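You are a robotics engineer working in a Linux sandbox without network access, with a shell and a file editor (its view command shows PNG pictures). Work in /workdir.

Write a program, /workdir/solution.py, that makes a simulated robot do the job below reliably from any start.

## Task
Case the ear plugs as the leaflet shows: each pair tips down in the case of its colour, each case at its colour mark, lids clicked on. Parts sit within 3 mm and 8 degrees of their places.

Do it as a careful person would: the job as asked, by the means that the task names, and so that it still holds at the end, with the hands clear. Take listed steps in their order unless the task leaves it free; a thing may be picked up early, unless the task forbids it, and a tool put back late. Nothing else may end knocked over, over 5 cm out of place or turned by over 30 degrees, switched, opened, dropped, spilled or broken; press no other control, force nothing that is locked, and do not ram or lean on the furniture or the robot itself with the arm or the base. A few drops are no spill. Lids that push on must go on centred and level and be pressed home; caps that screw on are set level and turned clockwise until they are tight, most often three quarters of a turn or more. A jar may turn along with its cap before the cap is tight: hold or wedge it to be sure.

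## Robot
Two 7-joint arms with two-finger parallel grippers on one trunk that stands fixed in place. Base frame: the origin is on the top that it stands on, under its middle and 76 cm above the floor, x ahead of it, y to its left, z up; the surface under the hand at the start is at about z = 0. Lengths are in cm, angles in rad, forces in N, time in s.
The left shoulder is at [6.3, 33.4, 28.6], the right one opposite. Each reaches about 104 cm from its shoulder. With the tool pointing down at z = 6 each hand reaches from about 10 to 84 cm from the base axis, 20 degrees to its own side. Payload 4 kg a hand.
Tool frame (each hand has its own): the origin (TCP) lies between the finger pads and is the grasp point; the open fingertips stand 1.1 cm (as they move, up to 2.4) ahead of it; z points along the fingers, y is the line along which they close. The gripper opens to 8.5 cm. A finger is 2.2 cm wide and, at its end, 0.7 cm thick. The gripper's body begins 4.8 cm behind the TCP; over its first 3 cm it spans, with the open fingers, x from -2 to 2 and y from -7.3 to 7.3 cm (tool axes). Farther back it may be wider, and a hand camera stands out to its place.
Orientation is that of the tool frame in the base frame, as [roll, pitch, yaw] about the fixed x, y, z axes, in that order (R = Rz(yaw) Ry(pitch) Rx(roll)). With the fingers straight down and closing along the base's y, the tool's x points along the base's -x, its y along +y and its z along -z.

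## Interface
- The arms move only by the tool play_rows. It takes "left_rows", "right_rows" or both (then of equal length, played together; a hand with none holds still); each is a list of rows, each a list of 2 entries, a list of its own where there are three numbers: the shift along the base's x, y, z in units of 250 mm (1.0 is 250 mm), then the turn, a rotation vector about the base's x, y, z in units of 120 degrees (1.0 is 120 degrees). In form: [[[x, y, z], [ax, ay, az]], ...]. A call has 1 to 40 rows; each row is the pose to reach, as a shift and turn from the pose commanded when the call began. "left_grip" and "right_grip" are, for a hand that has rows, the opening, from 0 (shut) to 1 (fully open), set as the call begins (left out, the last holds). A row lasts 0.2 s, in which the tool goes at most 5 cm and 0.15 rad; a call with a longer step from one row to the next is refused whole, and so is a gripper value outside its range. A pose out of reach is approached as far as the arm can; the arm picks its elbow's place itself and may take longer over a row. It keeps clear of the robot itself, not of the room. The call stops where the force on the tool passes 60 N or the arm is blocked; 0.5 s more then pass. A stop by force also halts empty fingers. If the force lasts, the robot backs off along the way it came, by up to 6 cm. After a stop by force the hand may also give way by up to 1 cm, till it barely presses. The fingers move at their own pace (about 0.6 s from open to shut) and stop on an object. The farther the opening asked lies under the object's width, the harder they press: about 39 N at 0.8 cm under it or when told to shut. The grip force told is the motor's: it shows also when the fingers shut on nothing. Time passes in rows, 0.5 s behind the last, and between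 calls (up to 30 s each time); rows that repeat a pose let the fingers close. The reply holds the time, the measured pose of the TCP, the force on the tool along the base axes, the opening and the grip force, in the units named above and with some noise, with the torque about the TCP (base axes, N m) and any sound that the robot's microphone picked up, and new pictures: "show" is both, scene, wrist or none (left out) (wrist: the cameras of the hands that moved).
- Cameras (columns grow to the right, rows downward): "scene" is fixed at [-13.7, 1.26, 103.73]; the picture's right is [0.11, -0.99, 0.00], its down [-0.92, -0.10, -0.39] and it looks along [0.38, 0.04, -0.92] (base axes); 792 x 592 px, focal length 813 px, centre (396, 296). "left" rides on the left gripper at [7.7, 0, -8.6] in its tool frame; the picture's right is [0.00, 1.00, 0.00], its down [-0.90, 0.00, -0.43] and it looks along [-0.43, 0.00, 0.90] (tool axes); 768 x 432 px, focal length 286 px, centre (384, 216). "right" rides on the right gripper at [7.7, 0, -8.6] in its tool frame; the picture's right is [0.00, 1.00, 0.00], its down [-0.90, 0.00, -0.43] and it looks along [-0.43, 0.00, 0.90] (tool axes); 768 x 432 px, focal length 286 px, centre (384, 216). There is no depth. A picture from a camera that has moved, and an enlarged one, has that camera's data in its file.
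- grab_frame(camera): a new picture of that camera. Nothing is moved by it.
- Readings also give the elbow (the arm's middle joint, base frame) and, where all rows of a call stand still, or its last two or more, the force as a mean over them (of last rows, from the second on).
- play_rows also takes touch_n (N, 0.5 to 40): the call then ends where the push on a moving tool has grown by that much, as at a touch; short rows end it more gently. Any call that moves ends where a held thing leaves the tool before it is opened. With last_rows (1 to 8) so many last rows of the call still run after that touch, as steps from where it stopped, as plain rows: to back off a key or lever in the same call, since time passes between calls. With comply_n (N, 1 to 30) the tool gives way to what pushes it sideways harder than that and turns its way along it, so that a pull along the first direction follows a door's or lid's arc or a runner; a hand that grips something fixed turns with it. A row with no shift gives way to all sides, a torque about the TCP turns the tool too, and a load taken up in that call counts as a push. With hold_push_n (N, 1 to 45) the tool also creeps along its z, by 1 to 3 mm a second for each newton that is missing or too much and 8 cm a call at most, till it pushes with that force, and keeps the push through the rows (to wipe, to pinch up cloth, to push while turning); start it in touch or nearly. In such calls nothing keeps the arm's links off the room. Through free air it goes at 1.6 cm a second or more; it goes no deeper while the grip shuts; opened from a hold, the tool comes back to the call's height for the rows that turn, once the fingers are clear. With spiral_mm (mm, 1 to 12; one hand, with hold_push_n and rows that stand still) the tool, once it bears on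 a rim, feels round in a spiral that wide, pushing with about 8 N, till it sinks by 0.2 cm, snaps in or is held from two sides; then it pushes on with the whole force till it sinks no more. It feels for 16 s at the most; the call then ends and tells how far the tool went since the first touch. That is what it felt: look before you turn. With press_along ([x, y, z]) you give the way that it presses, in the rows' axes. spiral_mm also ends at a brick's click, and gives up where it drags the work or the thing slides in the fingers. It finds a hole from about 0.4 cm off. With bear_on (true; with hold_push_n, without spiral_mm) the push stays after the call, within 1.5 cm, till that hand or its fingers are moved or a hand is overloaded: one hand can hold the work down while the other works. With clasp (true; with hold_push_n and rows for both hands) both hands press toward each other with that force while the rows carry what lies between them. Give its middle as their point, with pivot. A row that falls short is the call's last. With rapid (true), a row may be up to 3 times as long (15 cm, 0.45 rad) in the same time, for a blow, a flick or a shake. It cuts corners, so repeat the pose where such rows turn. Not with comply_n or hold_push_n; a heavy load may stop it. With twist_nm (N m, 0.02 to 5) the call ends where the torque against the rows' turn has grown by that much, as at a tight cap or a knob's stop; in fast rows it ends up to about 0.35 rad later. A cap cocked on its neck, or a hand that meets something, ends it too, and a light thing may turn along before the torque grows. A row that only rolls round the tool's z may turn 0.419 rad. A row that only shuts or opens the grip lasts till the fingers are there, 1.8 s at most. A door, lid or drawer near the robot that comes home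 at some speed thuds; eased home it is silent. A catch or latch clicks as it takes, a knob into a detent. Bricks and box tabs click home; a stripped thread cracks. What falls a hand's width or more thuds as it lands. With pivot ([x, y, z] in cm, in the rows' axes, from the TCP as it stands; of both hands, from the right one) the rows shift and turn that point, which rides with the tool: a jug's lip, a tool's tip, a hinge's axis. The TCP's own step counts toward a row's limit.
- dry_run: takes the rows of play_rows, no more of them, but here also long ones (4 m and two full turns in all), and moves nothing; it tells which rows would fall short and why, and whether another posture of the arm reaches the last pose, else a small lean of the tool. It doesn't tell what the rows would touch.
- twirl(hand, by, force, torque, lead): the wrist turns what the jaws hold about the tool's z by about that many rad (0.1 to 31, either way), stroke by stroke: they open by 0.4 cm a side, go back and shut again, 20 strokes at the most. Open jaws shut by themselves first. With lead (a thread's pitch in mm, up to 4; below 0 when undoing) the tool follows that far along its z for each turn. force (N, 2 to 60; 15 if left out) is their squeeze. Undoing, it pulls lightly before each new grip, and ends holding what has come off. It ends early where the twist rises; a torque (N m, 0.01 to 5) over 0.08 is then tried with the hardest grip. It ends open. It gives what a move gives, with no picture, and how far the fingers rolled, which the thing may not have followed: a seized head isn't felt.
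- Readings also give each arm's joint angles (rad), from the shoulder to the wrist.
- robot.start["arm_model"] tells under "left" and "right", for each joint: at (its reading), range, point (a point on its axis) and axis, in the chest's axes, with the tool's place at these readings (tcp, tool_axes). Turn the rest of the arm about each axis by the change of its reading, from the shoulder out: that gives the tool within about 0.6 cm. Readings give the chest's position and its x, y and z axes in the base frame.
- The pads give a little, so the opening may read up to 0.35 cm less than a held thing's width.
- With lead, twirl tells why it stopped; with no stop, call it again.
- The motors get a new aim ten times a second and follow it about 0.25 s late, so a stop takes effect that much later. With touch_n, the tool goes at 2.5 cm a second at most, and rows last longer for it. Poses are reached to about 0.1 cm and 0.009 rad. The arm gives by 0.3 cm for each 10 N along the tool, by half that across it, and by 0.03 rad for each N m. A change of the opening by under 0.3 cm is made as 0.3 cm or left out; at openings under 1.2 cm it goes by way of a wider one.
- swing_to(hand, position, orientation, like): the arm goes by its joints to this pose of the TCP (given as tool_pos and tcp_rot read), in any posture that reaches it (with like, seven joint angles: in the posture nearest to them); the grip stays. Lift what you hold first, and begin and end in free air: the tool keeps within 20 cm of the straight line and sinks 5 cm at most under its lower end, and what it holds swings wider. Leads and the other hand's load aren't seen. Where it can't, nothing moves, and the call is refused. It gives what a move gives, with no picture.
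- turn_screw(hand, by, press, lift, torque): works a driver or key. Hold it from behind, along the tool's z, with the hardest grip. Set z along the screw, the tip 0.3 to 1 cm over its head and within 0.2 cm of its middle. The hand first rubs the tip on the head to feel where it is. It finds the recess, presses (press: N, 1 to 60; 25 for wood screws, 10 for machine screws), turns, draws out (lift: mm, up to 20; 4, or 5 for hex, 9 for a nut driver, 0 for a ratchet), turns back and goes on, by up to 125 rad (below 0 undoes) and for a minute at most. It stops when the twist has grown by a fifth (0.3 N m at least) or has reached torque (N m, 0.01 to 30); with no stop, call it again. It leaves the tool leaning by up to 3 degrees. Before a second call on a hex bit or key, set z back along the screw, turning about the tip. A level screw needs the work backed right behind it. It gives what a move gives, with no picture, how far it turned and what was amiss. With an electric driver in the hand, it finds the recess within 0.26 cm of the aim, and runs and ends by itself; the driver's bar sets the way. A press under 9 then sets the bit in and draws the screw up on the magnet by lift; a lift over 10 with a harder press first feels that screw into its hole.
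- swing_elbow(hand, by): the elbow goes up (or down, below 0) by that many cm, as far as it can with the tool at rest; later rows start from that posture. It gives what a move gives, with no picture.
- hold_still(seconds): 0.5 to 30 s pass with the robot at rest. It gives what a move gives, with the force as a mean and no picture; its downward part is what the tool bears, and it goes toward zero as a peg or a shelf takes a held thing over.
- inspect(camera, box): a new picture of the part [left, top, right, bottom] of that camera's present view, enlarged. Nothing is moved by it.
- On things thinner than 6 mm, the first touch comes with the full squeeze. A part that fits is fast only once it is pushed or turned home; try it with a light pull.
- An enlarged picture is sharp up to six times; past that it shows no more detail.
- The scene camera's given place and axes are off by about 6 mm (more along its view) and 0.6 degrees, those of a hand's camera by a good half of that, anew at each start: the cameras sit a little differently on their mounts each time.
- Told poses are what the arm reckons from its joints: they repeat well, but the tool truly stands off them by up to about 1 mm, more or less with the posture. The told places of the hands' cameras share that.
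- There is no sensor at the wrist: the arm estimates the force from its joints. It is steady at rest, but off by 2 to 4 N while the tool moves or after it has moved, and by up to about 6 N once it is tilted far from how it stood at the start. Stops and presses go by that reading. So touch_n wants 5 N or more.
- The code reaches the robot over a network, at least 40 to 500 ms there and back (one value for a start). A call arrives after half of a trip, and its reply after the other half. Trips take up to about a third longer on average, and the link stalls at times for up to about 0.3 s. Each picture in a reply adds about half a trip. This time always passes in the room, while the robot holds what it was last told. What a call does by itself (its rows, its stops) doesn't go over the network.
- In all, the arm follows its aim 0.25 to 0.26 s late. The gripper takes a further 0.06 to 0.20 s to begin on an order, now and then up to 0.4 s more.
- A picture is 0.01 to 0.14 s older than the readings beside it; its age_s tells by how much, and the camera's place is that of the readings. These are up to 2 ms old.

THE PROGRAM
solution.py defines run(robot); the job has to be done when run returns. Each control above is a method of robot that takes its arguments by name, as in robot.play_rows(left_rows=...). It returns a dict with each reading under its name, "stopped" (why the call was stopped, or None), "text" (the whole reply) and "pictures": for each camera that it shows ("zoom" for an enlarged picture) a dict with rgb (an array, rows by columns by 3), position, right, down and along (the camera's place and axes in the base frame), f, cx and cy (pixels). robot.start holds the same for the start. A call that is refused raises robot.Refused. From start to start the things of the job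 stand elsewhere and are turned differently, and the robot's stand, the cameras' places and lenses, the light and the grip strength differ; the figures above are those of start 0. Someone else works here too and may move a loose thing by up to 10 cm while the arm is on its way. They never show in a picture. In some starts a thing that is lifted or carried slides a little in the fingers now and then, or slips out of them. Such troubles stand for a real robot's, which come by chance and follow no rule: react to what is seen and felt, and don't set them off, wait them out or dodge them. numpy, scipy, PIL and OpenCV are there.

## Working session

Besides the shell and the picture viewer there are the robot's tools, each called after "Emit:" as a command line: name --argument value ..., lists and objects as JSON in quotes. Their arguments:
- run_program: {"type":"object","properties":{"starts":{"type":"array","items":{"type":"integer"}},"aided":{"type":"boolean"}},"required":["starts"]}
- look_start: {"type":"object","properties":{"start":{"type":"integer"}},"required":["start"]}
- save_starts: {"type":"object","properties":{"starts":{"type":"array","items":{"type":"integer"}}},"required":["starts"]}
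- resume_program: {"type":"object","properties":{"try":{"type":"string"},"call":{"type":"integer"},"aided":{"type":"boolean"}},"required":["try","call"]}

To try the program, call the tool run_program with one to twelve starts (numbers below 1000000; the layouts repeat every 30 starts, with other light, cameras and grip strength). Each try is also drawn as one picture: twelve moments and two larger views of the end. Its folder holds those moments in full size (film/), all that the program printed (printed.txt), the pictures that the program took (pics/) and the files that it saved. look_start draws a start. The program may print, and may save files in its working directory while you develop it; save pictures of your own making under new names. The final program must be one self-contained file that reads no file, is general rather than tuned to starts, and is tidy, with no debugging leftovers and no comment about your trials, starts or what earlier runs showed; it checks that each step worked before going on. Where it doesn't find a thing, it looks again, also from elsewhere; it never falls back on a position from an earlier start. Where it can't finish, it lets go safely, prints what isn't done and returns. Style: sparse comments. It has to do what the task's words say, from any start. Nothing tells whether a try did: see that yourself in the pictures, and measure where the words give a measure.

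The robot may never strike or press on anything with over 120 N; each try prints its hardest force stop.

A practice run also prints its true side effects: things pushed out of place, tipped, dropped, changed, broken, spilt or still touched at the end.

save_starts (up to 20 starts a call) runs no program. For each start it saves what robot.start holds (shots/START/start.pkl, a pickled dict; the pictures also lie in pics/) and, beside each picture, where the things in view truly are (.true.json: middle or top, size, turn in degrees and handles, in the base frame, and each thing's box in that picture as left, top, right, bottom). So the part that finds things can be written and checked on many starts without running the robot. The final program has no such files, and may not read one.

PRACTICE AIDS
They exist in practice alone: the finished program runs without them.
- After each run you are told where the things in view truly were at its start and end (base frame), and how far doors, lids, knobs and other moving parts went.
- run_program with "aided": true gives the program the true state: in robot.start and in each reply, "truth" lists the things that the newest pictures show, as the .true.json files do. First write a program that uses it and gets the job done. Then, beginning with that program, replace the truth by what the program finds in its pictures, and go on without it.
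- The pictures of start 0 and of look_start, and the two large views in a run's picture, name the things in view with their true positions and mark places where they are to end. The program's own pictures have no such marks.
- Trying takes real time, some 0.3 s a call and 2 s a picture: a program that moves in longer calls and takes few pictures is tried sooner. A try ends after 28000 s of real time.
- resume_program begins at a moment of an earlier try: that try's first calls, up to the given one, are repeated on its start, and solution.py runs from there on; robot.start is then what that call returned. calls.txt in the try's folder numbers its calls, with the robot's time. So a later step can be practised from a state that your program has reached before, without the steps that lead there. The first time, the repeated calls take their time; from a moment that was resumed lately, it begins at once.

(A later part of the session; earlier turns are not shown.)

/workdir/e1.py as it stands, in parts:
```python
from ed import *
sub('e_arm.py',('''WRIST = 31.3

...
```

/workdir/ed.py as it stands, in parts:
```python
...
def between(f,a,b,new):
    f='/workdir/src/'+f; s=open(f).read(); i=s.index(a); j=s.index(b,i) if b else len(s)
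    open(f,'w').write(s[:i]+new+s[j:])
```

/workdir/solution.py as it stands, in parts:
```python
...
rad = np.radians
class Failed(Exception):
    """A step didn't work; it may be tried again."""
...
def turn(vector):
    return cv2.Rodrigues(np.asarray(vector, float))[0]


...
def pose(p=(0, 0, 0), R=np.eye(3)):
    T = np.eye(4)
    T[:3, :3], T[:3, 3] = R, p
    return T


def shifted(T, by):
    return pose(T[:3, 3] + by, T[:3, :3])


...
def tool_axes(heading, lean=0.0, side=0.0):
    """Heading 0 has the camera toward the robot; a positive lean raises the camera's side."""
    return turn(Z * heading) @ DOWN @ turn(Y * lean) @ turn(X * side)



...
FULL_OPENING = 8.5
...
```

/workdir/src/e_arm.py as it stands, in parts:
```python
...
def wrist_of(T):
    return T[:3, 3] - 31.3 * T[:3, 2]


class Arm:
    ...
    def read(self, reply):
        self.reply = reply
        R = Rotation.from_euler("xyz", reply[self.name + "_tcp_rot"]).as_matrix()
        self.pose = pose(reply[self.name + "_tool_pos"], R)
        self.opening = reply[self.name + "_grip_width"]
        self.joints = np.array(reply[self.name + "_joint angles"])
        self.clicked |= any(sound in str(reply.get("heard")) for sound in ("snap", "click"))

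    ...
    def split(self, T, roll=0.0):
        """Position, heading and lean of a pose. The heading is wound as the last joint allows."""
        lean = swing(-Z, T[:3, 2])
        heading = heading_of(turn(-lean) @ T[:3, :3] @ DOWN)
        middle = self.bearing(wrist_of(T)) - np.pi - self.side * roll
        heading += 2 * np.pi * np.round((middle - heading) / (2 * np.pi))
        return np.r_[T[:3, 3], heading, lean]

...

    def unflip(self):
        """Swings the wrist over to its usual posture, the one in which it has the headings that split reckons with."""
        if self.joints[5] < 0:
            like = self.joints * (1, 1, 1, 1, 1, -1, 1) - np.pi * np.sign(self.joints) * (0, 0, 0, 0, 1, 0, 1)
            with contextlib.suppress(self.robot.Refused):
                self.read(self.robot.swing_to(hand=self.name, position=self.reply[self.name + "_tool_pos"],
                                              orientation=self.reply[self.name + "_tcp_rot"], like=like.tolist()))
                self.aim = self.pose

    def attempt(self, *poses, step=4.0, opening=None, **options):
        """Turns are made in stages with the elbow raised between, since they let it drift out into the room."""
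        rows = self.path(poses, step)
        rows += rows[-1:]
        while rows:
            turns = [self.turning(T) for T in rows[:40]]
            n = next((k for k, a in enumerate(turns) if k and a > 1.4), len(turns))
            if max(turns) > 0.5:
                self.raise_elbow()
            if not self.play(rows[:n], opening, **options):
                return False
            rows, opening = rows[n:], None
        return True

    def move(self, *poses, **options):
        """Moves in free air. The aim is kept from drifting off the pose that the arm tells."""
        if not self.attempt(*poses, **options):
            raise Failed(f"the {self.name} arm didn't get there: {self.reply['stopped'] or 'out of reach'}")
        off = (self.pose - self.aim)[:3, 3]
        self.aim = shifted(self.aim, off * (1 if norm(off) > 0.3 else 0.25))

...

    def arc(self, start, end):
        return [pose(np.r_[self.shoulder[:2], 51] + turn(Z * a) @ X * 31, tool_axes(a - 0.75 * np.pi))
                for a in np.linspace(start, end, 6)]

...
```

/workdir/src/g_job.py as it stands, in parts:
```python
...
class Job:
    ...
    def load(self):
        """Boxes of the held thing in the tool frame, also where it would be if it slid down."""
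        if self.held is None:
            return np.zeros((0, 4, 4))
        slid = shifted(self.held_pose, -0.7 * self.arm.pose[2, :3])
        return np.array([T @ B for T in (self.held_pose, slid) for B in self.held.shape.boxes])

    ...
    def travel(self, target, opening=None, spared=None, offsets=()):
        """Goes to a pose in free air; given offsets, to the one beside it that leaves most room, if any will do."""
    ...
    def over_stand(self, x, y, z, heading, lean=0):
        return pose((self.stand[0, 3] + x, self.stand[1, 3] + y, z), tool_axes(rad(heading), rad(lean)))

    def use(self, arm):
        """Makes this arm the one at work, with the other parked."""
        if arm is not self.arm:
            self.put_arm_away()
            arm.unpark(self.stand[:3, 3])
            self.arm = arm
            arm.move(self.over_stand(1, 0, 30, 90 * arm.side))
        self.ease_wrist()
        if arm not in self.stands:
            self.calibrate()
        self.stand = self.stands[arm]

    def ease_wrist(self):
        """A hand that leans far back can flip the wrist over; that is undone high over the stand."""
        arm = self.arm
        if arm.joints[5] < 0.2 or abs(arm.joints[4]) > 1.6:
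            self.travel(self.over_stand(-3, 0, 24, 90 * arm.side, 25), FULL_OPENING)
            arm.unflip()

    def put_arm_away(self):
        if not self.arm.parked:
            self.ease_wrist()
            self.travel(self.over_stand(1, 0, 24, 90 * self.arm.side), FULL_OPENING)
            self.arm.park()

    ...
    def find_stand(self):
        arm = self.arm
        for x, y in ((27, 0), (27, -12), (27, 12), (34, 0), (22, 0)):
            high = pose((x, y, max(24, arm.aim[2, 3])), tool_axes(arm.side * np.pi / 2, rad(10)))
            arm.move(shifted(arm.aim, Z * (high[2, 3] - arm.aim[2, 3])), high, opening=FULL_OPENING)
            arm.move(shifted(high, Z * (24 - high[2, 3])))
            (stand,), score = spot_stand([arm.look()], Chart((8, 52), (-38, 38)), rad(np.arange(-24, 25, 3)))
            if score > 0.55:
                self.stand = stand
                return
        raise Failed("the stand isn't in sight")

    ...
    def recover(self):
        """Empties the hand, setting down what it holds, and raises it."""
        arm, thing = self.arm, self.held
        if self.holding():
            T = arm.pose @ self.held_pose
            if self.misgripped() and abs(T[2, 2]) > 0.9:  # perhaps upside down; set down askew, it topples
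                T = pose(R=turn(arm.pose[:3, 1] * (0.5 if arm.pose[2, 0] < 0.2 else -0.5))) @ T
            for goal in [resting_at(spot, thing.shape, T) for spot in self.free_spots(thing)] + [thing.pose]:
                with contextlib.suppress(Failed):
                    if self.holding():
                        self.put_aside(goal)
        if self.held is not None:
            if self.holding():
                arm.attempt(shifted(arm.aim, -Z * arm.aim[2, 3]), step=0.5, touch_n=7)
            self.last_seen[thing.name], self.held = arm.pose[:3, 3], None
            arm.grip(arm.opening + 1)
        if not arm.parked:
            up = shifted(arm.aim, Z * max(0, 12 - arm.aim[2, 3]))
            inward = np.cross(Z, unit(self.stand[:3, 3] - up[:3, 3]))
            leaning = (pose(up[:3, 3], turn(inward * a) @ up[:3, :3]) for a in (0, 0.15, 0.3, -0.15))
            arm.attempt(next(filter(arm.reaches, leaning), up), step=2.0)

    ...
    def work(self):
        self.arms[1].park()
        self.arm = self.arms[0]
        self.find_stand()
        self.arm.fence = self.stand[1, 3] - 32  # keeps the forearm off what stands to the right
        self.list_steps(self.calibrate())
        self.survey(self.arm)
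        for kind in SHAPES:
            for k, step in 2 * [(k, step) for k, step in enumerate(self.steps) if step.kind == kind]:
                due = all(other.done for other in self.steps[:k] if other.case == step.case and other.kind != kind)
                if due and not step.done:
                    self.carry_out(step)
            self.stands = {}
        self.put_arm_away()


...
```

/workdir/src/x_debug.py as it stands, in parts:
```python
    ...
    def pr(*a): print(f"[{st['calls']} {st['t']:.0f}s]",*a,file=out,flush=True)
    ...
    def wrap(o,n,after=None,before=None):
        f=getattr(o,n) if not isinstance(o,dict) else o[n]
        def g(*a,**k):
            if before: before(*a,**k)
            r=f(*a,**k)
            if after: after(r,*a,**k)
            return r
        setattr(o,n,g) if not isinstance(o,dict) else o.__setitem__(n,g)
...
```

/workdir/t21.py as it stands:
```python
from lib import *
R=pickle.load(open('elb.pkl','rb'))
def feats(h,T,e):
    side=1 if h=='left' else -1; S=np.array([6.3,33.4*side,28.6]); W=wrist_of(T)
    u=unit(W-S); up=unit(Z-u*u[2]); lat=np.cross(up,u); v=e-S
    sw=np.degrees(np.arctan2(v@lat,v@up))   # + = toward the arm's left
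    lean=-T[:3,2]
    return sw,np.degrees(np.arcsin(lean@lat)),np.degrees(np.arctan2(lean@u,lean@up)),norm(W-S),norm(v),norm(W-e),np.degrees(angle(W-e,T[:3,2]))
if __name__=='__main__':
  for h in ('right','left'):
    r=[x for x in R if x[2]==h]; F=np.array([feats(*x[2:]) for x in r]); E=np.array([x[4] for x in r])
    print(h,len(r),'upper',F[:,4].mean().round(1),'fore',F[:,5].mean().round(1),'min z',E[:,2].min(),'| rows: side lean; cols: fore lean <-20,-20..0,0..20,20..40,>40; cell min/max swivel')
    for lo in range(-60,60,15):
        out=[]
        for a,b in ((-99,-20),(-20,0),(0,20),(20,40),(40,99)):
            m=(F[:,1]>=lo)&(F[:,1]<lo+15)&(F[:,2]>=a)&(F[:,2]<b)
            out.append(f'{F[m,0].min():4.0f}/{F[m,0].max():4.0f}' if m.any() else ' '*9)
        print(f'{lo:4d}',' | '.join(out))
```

```bash
cd /workdir && cat src/x_debug.py && ls runs | tail -5 && ls runs/047* runs/048*/ | head -40; cat t25.py
```

```text
import pickle, sys, time, traceback
_run=run
MAXFAIL=16
FAULTS={'plug':0.3,'case':0.15,'lid':0.3}
def run(robot):
    log=[]; out=open('out.txt','w'); st={'trace':[],'truth':[], 'calls':0,'t':0}
    NAMES={'case':'sample case','plug':'sample ear plug','lid':'sample case lid'}
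    def pr(*a): print(f"[{st['calls']} {st['t']:.0f}s]",*a,file=out,flush=True)
    class Spy:
        start=robot.start; Refused=robot.Refused
        def __getattr__(s,n):
            def call(**k):
                r=getattr(robot,n)(**k); st['calls']+=1; st['t']=r.get('time',st['t']) or st['t']
                if n in('grab_frame','inspect'):
                    st['pic']=next(iter(r['pictures'].values())); st['truth']=r.get('truth') or []
                else:
                    extra=[l[:230] for l in r['text'].split('\n') if l and 'joints allow' not in l and 'stops so far' not in l and not l.startswith(('left_','right_','chest','time','truth','head'))]
                    if n=='play_rows' and st.get('job'): st['trace'].append((st['calls'],sys._getframe(3).f_code.co_name,sys._getframe(4).f_code.co_name,st['job'].arm and st['job'].arm.aim.copy(),{a:b for a,b in r.items() if a.endswith(('tool_pos','elbow','angles'))},{a:b[-1] for a,b in k.items() if a.endswith('rows')},r['stopped']))
                    if n=='dry_run': extra=[l for l in extra if 'every row is in reach' not in l][:1]
                    if extra: pr('    .',n,[r.get(h+'_contact_force') for h in('left','right') if h+'_rows' in k],extra)
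                return r
            return call
    def tr(th):
        ts=[t for t in st['truth'] if t['name']==NAMES[th.kind]]
        s=f"{th.name} {th.centre.round(2)} tilt {np.degrees(th.tilt):.0f} sc {th.score:.2f}"
        if not ts: return s
        t=min(ts,key=lambda t:norm(th.centre-t['centre']))
        dy=(np.degrees(heading_of(th.pose))-t['yaw']+90)%180-90 if th.kind!='plug' else 0
        return s+f" | err {(th.centre-t['centre']).round(2)} ttilt {t['tilt']} dyaw {dy:.1f}"
    def wrap(o,n,after=None,before=None):
        f=getattr(o,n) if not isinstance(o,dict) else o[n]
        def g(*a,**k):
            if before: before(*a,**k)
            r=f(*a,**k)
            if after: after(r,*a,**k)
            return r
        setattr(o,n,g) if not isinstance(o,dict) else o.__setitem__(n,g)
    G=Job.work.__globals__
    def looked(v,arm,*a,**k):
        p=dict(st['pic']); f=sys._getframe(2)
        while f.f_code.co_name in('g','<listcomp>','<lambda>'): f=f.f_back
        job=st.get('job'); step=st.get('step')
        p.update(name=f.f_code.co_name,hand=arm.name,tool=arm.pose.copy(),opening=arm.opening,truth=st['truth'],call=st['calls'],mount=arm.mount.copy(),
                 stand=None if job.stand is None else job.stand.copy(),step=step and (step.kind,step.colour,step.place),
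                 held=job.held and (job.held.kind,job.held.colour,job.held_pose.copy()),thing=st.get('thing') and (st['thing'].kind,st['thing'].colour,st['thing'].pose.copy()),
                 placed=[(t.kind,t.colour,t.pose) for t in job.placed()],loose=[(t.kind,t.colour,t.pose.copy(),t.score) for t in job.loose],board=job.board,leaflet=job.leaflet)
        p['png']=cv2.imencode('.png',p.pop('rgb'))[1]; log.append(p); st.setdefault('alltruth',[]).extend(st['truth'])
    wrap(Arm,'look',looked)
    wrap(Job,'work',before=lambda job:st.update(job=job))
    wrap(Job,'carry_out',before=lambda job,s:(st.update(step=s),pr('==',s.case,s.kind)))
    wrap(Job,'line_up',before=lambda job,p:st.update(thing=p.thing),after=lambda r,*a:r or pr('  replan'))
    wrap(G,'calibrate',lambda r,arm,*a:pr('cal',arm.name,r[0][:3,3].round(2),round(r[1],2),arm.mount[:3,3].round(2),rotvec(arm.mount[:3,:3]).round(3)))
    def stock(r,job,*a):
        st['truth']=st.pop('alltruth',[])[::-1]
        pr('stock',' '.join(f'{t.colour[0]}{t.kind[0]}{t.score:.2f}' for t in job.loose), 'leaflet',None if job.leaflet is None else (job.leaflet-job.stand)[:2,3].round(1))
    wrap(Job,'take_stock',stock)
    def chosen(r,job,s,**k):
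        p=r[0]; a=p.arm.split(p.pick); b=p.arm.split(p.goal@p.grasp.pose)
        pr('  plan',p.arm.name,'direct' if r[1] else 'ASIDE',f'cost {p.cost:.1f} open {p.opening:.1f} at',p.thing.centre.round(1),f'head {np.degrees(a[3]):.0f}>{np.degrees(b[3]):.0f} lean {np.degrees(norm(a[4:])):.0f}>{np.degrees(norm(b[4:])):.0f}')
    wrap(Job,'choose',chosen)
    wrap(G,'measure',lambda r,*a:pr('  seen',tr(r)))
    def held(r,th,T,v):
        pr('  held',tr(Thing(th.kind,th.colour,r,agreement(th.shape,r,[v],th.colour))),'moved',(r-T)[:3,3].round(2),'w',v.arm.opening)
    wrap(G,'measure_held',held)
    wrap(Job,'lower',lambda r,job,T,past:pr(f'  lower short {job.height_over(T):.2f} off',(job.arm.pose@job.held_pose-T)[:2,3].round(2),'stand',job.stand[:2,3].round(2)))
    wrap(Job,'send_home',lambda r,job,k,T,a:pr(f'  home {r} {job.height_over(T):.2f} off',(job.arm.pose@job.held_pose-T)[:2,3].round(2)))
    wrap(Job,'press_lid',lambda r,job,T:pr(f'  pressed {job.arm.clicked} {r:.2f}'))
    wrap(Arm,'press',before=lambda arm,f:pr(f'  press {f} from z {arm.pose[2,3]:.2f}'))
    wrap(G,'fit',lambda r,*a,**k:st.update(fit=r))
    wrap(Job,'sits',lambda r,job,s,*a:pr('  sits',r,(st['fit'][0]-job.stand@s.place)[:2,3].round(2),tr(Thing(s.kind,s.colour,job.stand@s.place,st['fit'][1]))))
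    wrap(Job,'check_stand',lambda r,job:pr('  stand',(st['fit'][0]-job.stand)[:2,3].round(2) if norm((st['fit'][0]-job.stand)[:3,3])<1 else 'unseen',round(st['fit'][1],2)))
    wrap(Arm,'unflip',before=lambda arm:pr('  FAIL? unflip',arm.name,arm.joints.round(2)),after=lambda r,arm:pr('  FAIL? unflipped',arm.joints.round(2)))
    def failed(job):
        pr('  FAIL',sys.exc_info()[1],'w',job.arm.opening); st['fails']=st.get('fails',0)+1
        if st['fails']>MAXFAIL: raise RuntimeError('too many failures')
    wrap(Job,'recover',before=failed)
    rng=np.random.default_rng(int(robot.start['pictures']['scene']['rgb'].sum())%100000)
    def fault(job,step,plan):
        if rng.random()<FAULTS[step.kind] and st.setdefault(step.kind,0)<(4 if step.kind=='plug' else 1):
            st[step.kind]+=1; arm=job.arm; u=rng.random()
            a,b=arm.aim[:3,3],(plan.goal@plan.grasp.pose)[:3,3]; p=a+(b-a)*min(1,1.15*rng.random()**.6)+np.r_[rng.normal(0,.5,2),0]
            if step.kind=='plug' and u<0.15 and arm.side>0: p=apply(job.board,(rng.uniform(-4.5,-1.5),rng.uniform(-31,-19),0))
            T=pose((p[0],p[1],max(a[2],b[2]+3)),arm.aim[:3,:3])
            try: job.travel(T)
            except Failed: return
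            pr('  INJECT at',T[:3,3].round(1)); arm.grip(arm.opening+1); arm.move(shifted(arm.aim,Z*2.5)); arm.grip(0)
            raise Failed('injected')
    wrap(Job,'put_in',before=fault)
    wrap(Arm,'grip',lambda r,arm,o:o==0 and pr('  shut',arm.opening,arm.reply[arm.name+'_contact_force']))
    work=Job.work
    def traced(job):
        try: work(job)
        except Exception as e:
            pr(traceback.format_exc()[-900:] if 'too many' not in str(e) else 'ABORT'); raise
    Job.work=traced
    t0=time.process_time()
    try: _run(Spy())
    except Exception as e: pr(traceback.format_exc()[-900:] if 'too many' not in str(e) else 'ABORT'); print('CRASH')
    finally:
        pr('cpu',round(time.process_time()-t0)); pickle.dump(log,open('log.pkl','wb')); pickle.dump(st['trace'],open('trace.pkl','wb'))
048_start205
048_start206
048_start207
048_start208
048_start209
runs/047_start170:
calls.txt
film
film.png
log.pkl
out.txt
printed.txt
solution.py
trace.pkl

runs/047_start172:
calls.txt
film
film.png
log.pkl
out.txt
printed.txt
solution.py
trace.pkl

runs/047_start175:
calls.txt
film
film.png
log.pkl
out.txt
printed.txt
solution.py
trace.pkl

runs/047_start178:
calls.txt
film
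film.png
log.pkl
out.txt
printed.txt
solution.py
trace.pkl

from t21 import *
R=[r for r in R if r[0]==sys.argv[1]]
lo,hi=map(int,sys.argv[2:4])
for r in R:
    if lo<=r[1]<=hi:
        f=feats(*r[2:]); T=r[3]
        print(r[1],r[2],T[:3,3].round(1),'head',round(np.degrees(heading_of(T[:3,:3]@DOWN))),'elb',r[4].round(0),'sw %.0f side %.0f fore %.0f str %.0f bend %.0f'%(f[0],f[1],f[2],f[3],f[6]))
```

```bash
cd /workdir && python3 - <<'E'
import pickle,glob,numpy as np
np.set_printoptions(precision=2,suppress=True,linewidth=200)
for f in sorted(glob.glob('runs/04[4-7]*/trace.pkl'))[:14]:
    tr=pickle.load(open(f,'rb'))
    print(f)
    n=0
    for k,t in enumerate(tr):
        if 'park' in t[1] or 'park' in t[2]:
            h=next(iter(t[5])).split('_')[0]
            if h+'_joint angles' in t[4] and n<5:
                n+=1
                print('  ',t[0],t[1],t[2],h,np.array(t[4][h+'_joint angles']),np.array(t[4][h+'_tool_pos']),np.array(t[4][h+'_elbow']))
E
head -30 runs/048_start202/calls.txt | cut -c1-250
```

```text
runs/045_start23/trace.pkl
   1 move park left [-0.45  0.08  0.22  1.26 -0.02  1.8  -1.09] [33.46 53.5  46.81] [ 9.01 35.1  70.5 ]
   2 move park left [-0.96  0.04  0.69  1.16 -0.03  1.94 -0.73] [ 5.77 64.52 51.02] [ 6.79 35.31 70.58]
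   164 move park right [-0.62  0.04  1.02  1.18 -0.04  1.94  0.84] [  6.38 -64.29  50.99] [  7.31 -35.    70.6 ]
   165 move unpark left [ 0.43  0.05 -0.58  1.16  0.03  1.94 -0.81] [23.42  8.01 50.99] [ 7.99 32.81 70.6 ]
   244 move park left [ 0.81  0.04 -0.14  1.22  0.01  1.88 -0.67] [24.55  7.69 49.3 ] [ 7.4  32.31 70.6 ]
runs/045_start24/trace.pkl
   2 move park left [-0.3   0.14 -0.45  1.47  0.07  1.54  1.68] [42.36 30.15 38.53] [11.2  35.21 70.3 ]
   3 move park left [-0.22  0.07 -0.33  1.33  0.02  1.75  0.4 ] [39.36 30.37 45.09] [ 8.61 34.21 70.6 ]
   4 move park left [-0.97  0.03  0.55  1.18 -0.02  1.94 -0.74] [ 8.9  63.83 50.98] [ 6.41 34.7  70.59]
   5 move park left [-1.03  0.04  0.61  1.17 -0.02  1.94 -0.73] [ 5.6  64.38 51.  ] [ 6.49 35.1  70.59]
   164 move park right [-0.38  0.06  1.31  1.19 -0.06  1.94  0.88] [  6.33 -64.34  50.94] [  8.41 -35.1   70.59]
runs/045_start25/trace.pkl
   1 move park left [ 0.53  0.09  0.83  1.32 -0.07  1.76 -1.48] [39.88 39.73 45.35] [10.21 31.4  70.41]
   2 move park left [-0.32  0.09  1.43  1.18 -0.1   1.95 -0.64] [ 6.26 64.48 51.01] [ 9.71 35.41 70.4 ]
   158 move park right [-0.41  0.06  1.27  1.18 -0.05  1.94  0.87] [  6.38 -64.32  51.01] [  8.3 -35.1  70.6]
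   159 move unpark left [ 1.08  0.04 -0.04  1.16  0.    1.94 -0.77] [19.34  5.33 51.  ] [ 7.2  31.91 70.6 ]
   347 move park left [ 0.    0.02  0.43  1.18 -0.01  1.94 -0.76] [34.23 45.01 50.99] [ 7.19 33.61 70.6 ]
runs/045_start26/trace.pkl
   1 move park left [-0.01  0.06  0.48  1.35 -0.03  1.74 -1.29] [36.57 47.57 44.78] [ 8.79 33.6  70.6 ]
   2 move park left [-0.66  0.05  1.    1.17 -0.04  1.94 -0.71] [ 6.03 64.53 50.97] [ 7.7  35.39 70.59]
   204 move park right [-0.6   0.04  1.03  1.18 -0.04  1.94  0.84] [  6.4  -64.32  50.99] [  7.29 -34.91  70.61]
   205 move unpark left [ 0.62  0.04 -0.28  1.17  0.02  1.94 -0.79] [25.61  9.52 51.02] [ 7.52 32.71 70.59]
   834 move park left [ 0.74  0.03 -0.12  1.23  0.01  1.88 -0.66] [26.47  9.52 49.38] [ 7.31 32.61 70.59]
runs/046_start23/trace.pkl
   1 move park left [-0.45  0.08  0.22  1.26 -0.02  1.8  -1.09] [33.46 53.5  46.81] [ 9.01 35.1  70.5 ]
   2 move park left [-0.95  0.05  0.68  1.17 -0.03  1.94 -0.73] [ 5.78 64.49 50.97] [ 6.79 35.31 70.58]
   164 move park right [-0.61  0.04  1.03  1.18 -0.04  1.94  0.84] [  6.39 -64.27  50.97] [  7.41 -35.    70.6 ]
   165 move unpark left [ 0.42  0.05 -0.58  1.16  0.03  1.94 -0.81] [23.43  8.02 51.03] [ 7.89 32.81 70.6 ]
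   278 move park left [ 0.7   0.04 -0.25  1.23  0.01  1.88 -0.68] [24.48  7.69 49.23] [ 7.5  32.5  70.61]
runs/046_start24/trace.pkl
   2 move park left [-0.3   0.14 -0.45  1.47  0.06  1.54  1.68] [42.35 30.17 38.57] [11.2  35.31 70.3 ]
   3 move park left [-0.23  0.07 -0.33  1.33  0.02  1.74  0.4 ] [39.35 30.4  45.13] [ 8.51 34.21 70.6 ]
   4 move park left [-0.97  0.03  0.54  1.18 -0.02  1.94 -0.74] [ 8.94 63.78 51.03] [ 6.41 34.6  70.59]
   5 move park left [-1.03  0.04  0.6   1.17 -0.02  1.94 -0.73] [ 5.6  64.38 50.97] [ 6.49 35.1  70.59]
   164 move park right [-0.36  0.07  1.35  1.18 -0.07  1.94  0.9 ] [  6.32 -64.42  50.97] [  8.9  -35.19  70.51]
runs/046_start27/trace.pkl
   1 move park left [ 0.18  0.09  0.46  1.38 -0.04  1.68 -1.55] [40.43 40.56 42.8 ] [10.22 32.81 70.5 ]
   2 move park left [-0.61  0.05  1.06  1.17 -0.05  1.94 -0.7 ] [ 5.99 64.51 51.05] [ 7.71 35.29 70.62]
   164 move park right [-0.38  0.05  1.3   1.19 -0.05  1.94  0.87] [  6.36 -64.28  50.96] [  8.09 -34.9   70.61]
   165 move unpark left [ 0.78  0.04 -0.36  1.16  0.02  1.94 -0.79] [19.32  5.49 51.01] [ 7.5  32.4  70.59]
   470 move park left [ 0.18  0.01  0.61  1.19 -0.01  1.94 -0.74] [34.1  45.08 50.98] [ 7.1  33.5  70.68]
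runs/046_start28/trace.pkl
   1 move park left [ 0.42  0.07  0.83  1.35 -0.05  1.74 -1.38] [38.3  43.6  44.93] [ 9.31 32.29 70.49]
   2 move park left [-0.34  0.09  1.41  1.18 -0.09  1.95 -0.64] [ 6.2  64.52 51.01] [ 9.71 35.38 70.39]
   54 move park right [-0.67  0.04  0.97  1.18 -0.04  1.94  0.84] [  6.38 -64.32  50.93] [  7.3  -35.08  70.59]
   55 move unpark left [ 1.03  0.04 -0.03  1.17  0.    1.94 -0.77] [20.98  6.19 51.01] [ 7.2 32.  70.6]
   159 move park left [-0.44  0.03  0.    1.17 -0.    1.94 -0.76] [33.95 45.81 50.98] [ 7.02 34.11 70.6 ]
runs/046_start29/trace.pkl
   1 move park left [ 0.74  0.06  1.    1.42 -0.05  1.69 -1.5 ] [39.35 38.85 43.46] [ 8.7  31.62 70.61]
   2 move park left [-0.28  0.11  1.52  1.18 -0.12  1.96 -0.61] [ 6.39 64.4  51.02] [10.89 35.6  70.32]
   166 move park right [-0.36  0.07  1.34  1.18 -0.07  1.94  0.89] [  6.34 -64.38  51.06] [  8.8 -35.1  70.5]
   167 move unpark left [ 1.09  0.04  0.15  1.17 -0.    1.94 -0.75] [23.97  7.83 50.97] [ 7.2  31.9  70.59]
   450 move park left [ 0.68  0.05 -0.28  1.21  0.02  1.88 -0.66] [24.95  7.54 49.25] [ 7.9 32.2 70.6]
runs/047_start170/trace.pkl
   1 move park left [ 0.67  0.04  0.99  1.45 -0.03  1.67 -1.54] [38.11 41.38 42.78] [ 8.21 32.29 70.62]
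   2 move park left [-0.29  0.12  1.52  1.18 -0.13  1.96 -0.6 ] [ 6.35 64.41 50.99] [11.09 35.69 70.32]
   166 move park right [-0.31  0.08  1.43  1.18 -0.09  1.94  0.92] [  6.22 -64.44  50.97] [  9.6  -35.29  70.48]
   167 move unpark left [ 1.13  0.03  0.01  1.17  0.    1.94 -0.76] [19.36  5.29 50.97] [ 7.09 32.   70.59]
   722 move park left [-0.02  0.03  0.41  1.17 -0.01  1.95 -0.75] [34.36 44.93 51.02] [ 7.59 33.59 70.6 ]
runs/047_start172/trace.pkl
   1 move park left [ 0.44  0.1   0.88  1.33 -0.08  1.75 -1.35] [39.18 43.76 45.08] [10.49 31.71 70.39]
   2 move park left [-0.34  0.09  1.42  1.18 -0.1   1.95 -0.63] [ 6.22 64.46 50.99] [ 9.91 35.49 70.39]
   209 move park right [-0.62  0.04  1.02  1.18 -0.04  1.94  0.85] [  6.38 -64.38  50.96] [  7.51 -35.09  70.59]
   210 move unpark left [ 0.99  0.03  0.05  1.17  0.    1.94 -0.77] [23.83  8.02 51.04] [ 7.21 32.07 70.59]
   464 move park left [ 0.94  0.03  0.02  1.23  0.    1.87 -0.65] [24.81  7.64 49.28] [ 7.3  32.2  70.61]
runs/047_start175/trace.pkl
   1 move park left [-0.14  0.16  0.45  1.26 -0.07  1.74 -1.28] [39.03 50.92 44.47] [12.7  34.6  70.09]
   2 move park left [-0.73  0.04  0.92  1.18 -0.04  1.94 -0.72] [ 5.88 64.5  51.01] [ 7.2  35.1  70.61]
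   157 move park right [-0.75  0.04  0.89  1.18 -0.04  1.94  0.84] [  6.42 -64.35  50.98] [  7.21 -35.1   70.59]
   158 move unpark left [ 0.68  0.04 -0.47  1.16  0.02  1.94 -0.8 ] [19.23  5.52 50.99] [ 7.61 32.48 70.6 ]
   600 move park left [-0.07  0.01  0.36  1.19 -0.01  1.93 -0.74] [33.86 45.32 50.97] [ 6.8  33.59 70.71]
runs/047_start178/trace.pkl
   1 move park left [-0.06  0.07  0.43  1.33 -0.03  1.74 -1.3 ] [37.1  47.48 44.86] [ 9.21 33.81 70.5 ]
   2 move park left [-0.7   0.05  0.96  1.17 -0.04  1.95 -0.71] [ 5.97 64.53 51.01] [ 7.5  35.28 70.6 ]
   54 move park right [-0.68  0.04  0.96  1.18 -0.04  1.94  0.84] [  6.37 -64.35  50.99] [  7.22 -34.99  70.61]
   55 move unpark left [ 0.68  0.04 -0.41  1.17  0.02  1.94 -0.8 ] [20.79  6.33 51.01] [ 7.5  32.58 70.6 ]
   160 move park left [-0.14  0.02  0.32  1.19 -0.01  1.94 -0.75] [33.61 45.92 51.02] [ 6.91 33.71 70.6 ]
runs/047_start59/trace.pkl
   1 move park left [-0.14  0.09  0.39  1.3  -0.04  1.76 -1.31] [37.06 48.8  45.35] [ 9.82 34.1  70.5 ]
   2 move park left [-0.76  0.04  0.9   1.17 -0.04  1.94 -0.72] [ 5.91 64.52 50.95] [ 7.19 35.2  70.6 ]
   166 move park right [-0.34  0.07  1.36  1.19 -0.07  1.94  0.9 ] [  6.33 -64.36  50.98] [  8.79 -35.1   70.5 ]
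   167 move unpark left [ 0.57  0.04 -0.4   1.16  0.01  1.94 -0.78] [23.62  8.08 50.96] [ 7.61 32.71 70.6 ]
   880 move park left [ 0.94  0.04  0.02  1.22 -0.    1.89 -0.65] [24.73  7.74 49.26] [ 7.42 32.02 70.59]
1 2.2 s swing_elbow
2 5.2 s play_rows
3 9.6 s play_rows
```

```bash
cd /workdir && python3 - <<'E'
import pickle,glob,numpy as np,collections
np.set_printoptions(precision=2,suppress=True,linewidth=200)
tot=0; C=collections.Counter(); ex=[]
for f in sorted(glob.glob('runs/04[1-7]*/trace.pkl')):
    tr=pickle.load(open(f,'rb'))
    for k,t in enumerate(tr):
        h=next(iter(t[5])).split('_')[0]
        if h+'_joint angles' not in t[4]: continue
        q=np.array(t[4][h+'_joint angles']); tot+=1
        for n,c in dict(flip=q[1]<0 and abs(q[2])>1, flip2=q[1]<-0.15 and abs(q[2])>1, q1=abs(q[0])>2.4,q3=abs(q[2])>1.9,neg=q[1]<-0.15).items():
            if c: C[n,f.split('/')[1],h]+=1
        if abs(q[0])>2.4 or (q[1]<0 and abs(q[2])>1): ex.append((f.split('/')[1],t[0],t[1],t[2],h,q,np.array(t[4][h+'_tool_pos'])))
print(tot)
for n in ('flip','flip2','q1','q3','neg'): print(n,{k[1][4:]+k[2][0]:v for k,v in C.items() if k[0]==n})
for e in ex[::max(1,len(ex)//25)]: print(*e)
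E
```

```text
8661
flip {'start23l': 1, 'start24l': 2, 'start29r': 1, 'start170r': 27}
flip2 {'start24l': 1, 'start170r': 17}
q1 {'start170r': 9}
q3 {'start23l': 1, 'start170r': 9}
neg {'start24l': 1, 'start170r': 17}
045_start23 1057 move park left [ 0.41 -0.08  1.92  1.18  0.07  1.94 -0.83] [ 5.88 64.43 51.  ]
046_start24 424 move park left [ 0.94 -0.03  1.33  1.21  0.03  1.94 -0.77] [33.54 45.2  51.04]
046_start24 425 move park left [ 0.27 -0.23  1.5   1.18  0.24  1.97 -1.03] [ 5.6  64.37 51.04]
046_start29 2745 move park right [ 0.26 -0.13  1.63  1.19  0.15  1.94  0.65] [  6.31 -64.42  50.99]
047_start170 1424 move park right [ 0.59 -0.05  2.14  1.17  0.04  1.94  0.78] [  6.19 -64.5   51.03]
047_start170 1478 move park right [ 0.44 -0.07  1.95  1.17  0.07  1.94  0.75] [  6.19 -64.46  51.05]
047_start170 1829 move park right [ 0.29 -0.15  1.64  1.18  0.16  1.95  0.63] [  6.18 -64.47  50.95]
047_start170 1866 move travel right [ 1.74 -0.1   1.22  2.21 -0.18  0.84  1.18] [ 28.78 -13.47  22.76]
047_start170 1867 move travel right [ 2.   -0.38  1.75  2.36 -0.1   0.61  1.42] [ 31.15 -18.9   18.  ]
047_start170 1870 move survey right [ 2.8  -0.35  2.09  2.23 -0.09  0.46  1.  ] [31.12 -3.94 18.02]
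047_start170 1873 move survey right [ 3.06 -0.45  1.8   2.28  0.69  0.41 -0.16] [21.2   3.52 18.05]
047_start170 1880 move travel right [ 3.01 -0.46  1.68  1.95  0.5   1.18  0.05] [25.13 -5.01 23.99]
047_start170 1882 move park right [ 0.43 -0.39  1.31  1.18  0.43  2.04  0.29] [  6.25 -64.49  50.98]
047_start170 1980 move park right [ 0.35 -0.08  1.84  1.18  0.08  1.94  0.73] [  6.22 -64.48  51.  ]
047_start170 2048 move park right [ 0.31 -0.18  1.61  1.18  0.19  1.96  0.58] [  6.26 -64.48  51.03]
047_start170 2108 move park right [ 0.43 -0.07  1.93  1.18  0.07  1.94  0.74] [  6.29 -64.47  50.93]
047_start170 2163 move park right [ 0.42 -0.07  1.92  1.18  0.07  1.94  0.75] [  6.22 -64.43  51.03]
047_start170 2250 move park right [ 0.29 -0.17  1.61  1.18  0.18  1.96  0.6 ] [  6.19 -64.46  50.99]
047_start170 2287 move travel right [ 1.72 -0.09  1.2   2.21 -0.19  0.84  1.17] [ 28.8  -13.38  22.84]
047_start170 2288 move travel right [ 2.   -0.36  1.76  2.36 -0.12  0.61  1.45] [ 31.14 -18.94  18.  ]
047_start170 2291 move survey right [ 2.81 -0.35  2.1   2.23 -0.1   0.46  1.01] [31.16 -3.98 17.99]
047_start170 2294 move survey right [ 3.06 -0.45  1.8   2.28  0.7   0.41 -0.17] [21.16  3.56 18.09]
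047_start170 2301 move travel right [ 3.   -0.46  1.68  1.95  0.49  1.18  0.06] [25.14 -4.97 24.  ]
047_start170 2303 move park right [ 0.41 -0.39  1.31  1.18  0.42  2.03  0.29] [  6.35 -64.46  50.92]
047_start170 2364 move park right [ 0.49 -0.07  2.01  1.18  0.06  1.94  0.76] [  6.23 -64.46  51.02]
047_start170 2467 move travel right [ 1.82 -0.13  1.43  2.29 -0.2   0.77  1.32] [ 29.13 -16.34  20.69]
047_start170 2468 move travel right [ 1.98 -0.44  1.82  2.39 -0.01  0.58  1.46] [ 31.07 -21.96  16.02]
047_start170 2471 move survey right [ 2.72 -0.39  2.09  2.3  -0.07  0.4   1.07] [31.16 -6.93 16.04]
047_start170 2474 move survey right [ 3.06 -0.36  1.97  2.38  0.43  0.26  0.16] [21.14  0.57 15.99]
047_start170 2481 move travel right [ 3.06 -0.33  1.88  1.95  0.35  1.11  0.24] [25.25 -5.01 24.01]
047_start170 2482 move park right [ 0.41 -0.39  1.31  1.18  0.42  2.03  0.29] [  6.21 -64.47  50.99]
```

```bash
cd /workdir && cat ed.py && python3 - <<'E'
from ed import *
between('e_arm.py','    def unflip(self):','    def attempt(self',
'''    def contorted(self):
        """Whether the shoulder or the wrist has flipped over, or nearly so."""
        q = self.joints
        return q[1] < -0.15 and abs(q[2]) > 1 or abs(q[4]) > 1.6 or q[5] < 0.2

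    def unwind(self, T):
        """Swings to a pose in the usual posture: elbow up, and with the headings that split reckons with."""
        bearing = self.bearing(wrist_of(T))
        like = [-self.side * bearing, 0.3, 0, 1.5, 0, 1.4, self.side * (bearing - np.pi - self.split(T)[3])]
        angles = Rotation.from_matrix(T[:3, :3]).as_euler("xyz").tolist()
        with contextlib.suppress(self.robot.Refused):
            self.read(self.robot.swing_to(hand=self.name, position=T[:3, 3].tolist(), orientation=angles,
                                          like=[float(q) for q in like]))
            self.aim = self.pose

''')
s=open('src/e_arm.py').read()
i=s.index('    def arc(self')
s=s[:i]+'''    def at_least(self, height):
        return shifted(self.aim, Z * max(0, height - self.aim[2, 3]))

    def sweep(self, end):
        """Carries the hand high up and round the shoulder to a bearing."""
        for again in (False, True):
            arc = [pose(np.r_[self.shoulder[:2], 51] + turn(Z * a) @ X * 31, tool_axes(a - 0.75 * np.pi))
                   for a in np.linspace(self.bearing(self.aim[:3, 3]), end, 6)]
            if again or self.contorted():
                self.attempt(self.at_least(42))
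                self.unwind(arc[0])
            if self.attempt(self.at_least(30), *arc):
                return
        raise Failed(f"the {self.name} arm can't swing round")

    def park(self):
        """Takes the hand out to its own side, out of the other arm's way."""
        if not self.parked:
            self.sweep(self.side * np.pi / 2)
            self.parked = True

    def unpark(self, toward):
        if self.parked:
            self.parked = False
            self.sweep(self.bearing(toward))
'''
open('src/e_arm.py','w').write(s)
between('g_job.py','    def ease_wrist(self):','    def put_arm_away',
'''    def ease_arm(self):
        """A hand that leans far back or comes close to its shoulder can flip joints; that is undone over the stand."""
        arm = self.arm
        if arm.contorted():
            self.travel(self.over_stand(-3, 0, 24, 90 * arm.side, 25), FULL_OPENING)
        if arm.contorted():
            arm.unwind(arm.aim)

''')
s=open('src/g_job.py').read().replace('self.ease_wrist()','self.ease_arm()')
s=s.replace("up = shifted(arm.aim, Z * max(0, 12 - arm.aim[2, 3]))","up = arm.at_least(12)")
s=s.replace('''        self.arm = self.arms[0]
        self.find_stand()''','''        self.arm = self.arms[0]
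        if self.arm.contorted():
            self.arm.sweep(np.pi / 3)
        self.find_stand()''')
s=s.replace('''            high = pose((x, y, max(24, arm.aim[2, 3])), tool_axes(arm.side * np.pi / 2, rad(10)))
            arm.move(shifted(arm.aim, Z * (high[2, 3] - arm.aim[2, 3])), high, opening=FULL_OPENING)''','''            high = pose((x, y, max(24, arm.aim[2, 3])), tool_axes(arm.side * np.pi / 2, rad(10)))
            arm.move(arm.at_least(24), high, opening=FULL_OPENING)''')
open('src/g_job.py','w').write(s)
s=open('src/x_debug.py').read()
s=s.replace("wrap(Arm,'unflip',before=lambda arm:pr('  FAIL? unflip',arm.name,arm.joints.round(2)),after=lambda r,arm:pr(","wrap(Arm,'unwind',before=lambda arm,T:pr('  FAIL? unflip',arm.name,arm.joints.round(2)),after=lambda r,arm,T:pr(")
s=s.replace("FAULTS={'plug':0.3,'case':0.15,'lid':0.3}","FAULTS={'plug':0,'case':0,'lid':0}")
open('src/x_debug.py','w').write(s)
E
cat src/[a-w]_*.py > solution.py; cat >> solution.py <<'E'

def run(robot):
    job=Job(robot); R,L=job.arms
    u=Arm.unwind
    def unwind(a,T):
        q=a.joints; t=a.reply['time']; u(a,T); print('unwind',q.round(1),'>',a.joints.round(1),round(a.reply['time']-t,1),a.reply['stopped'],(a.pose-T)[:3,3].round(1))
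    Arm.unwind=unwind
    L.park(); print('parked',L.joints.round(1))
E
grep -n "at_least\|ease_" src/g_job.py
```

```text
def sub(f,*pairs):
    f='/workdir/src/'+f; s=open(f).read()
    for a,b in pairs:
        assert s.count(a)==1,(f,s.count(a),a)
        s=s.replace(a,b,1)
    open(f,'w').write(s)
def between(f,a,b,new):
    f='/workdir/src/'+f; s=open(f).read(); i=s.index(a); j=s.index(b,i) if b else len(s)
    open(f,'w').write(s[:i]+new+s[j:])
115:        self.ease_arm()
120:    def ease_arm(self):
130:            self.ease_arm()
140:            arm.move(arm.at_least(24), high, opening=FULL_OPENING)
571:            up = arm.at_least(12)
```

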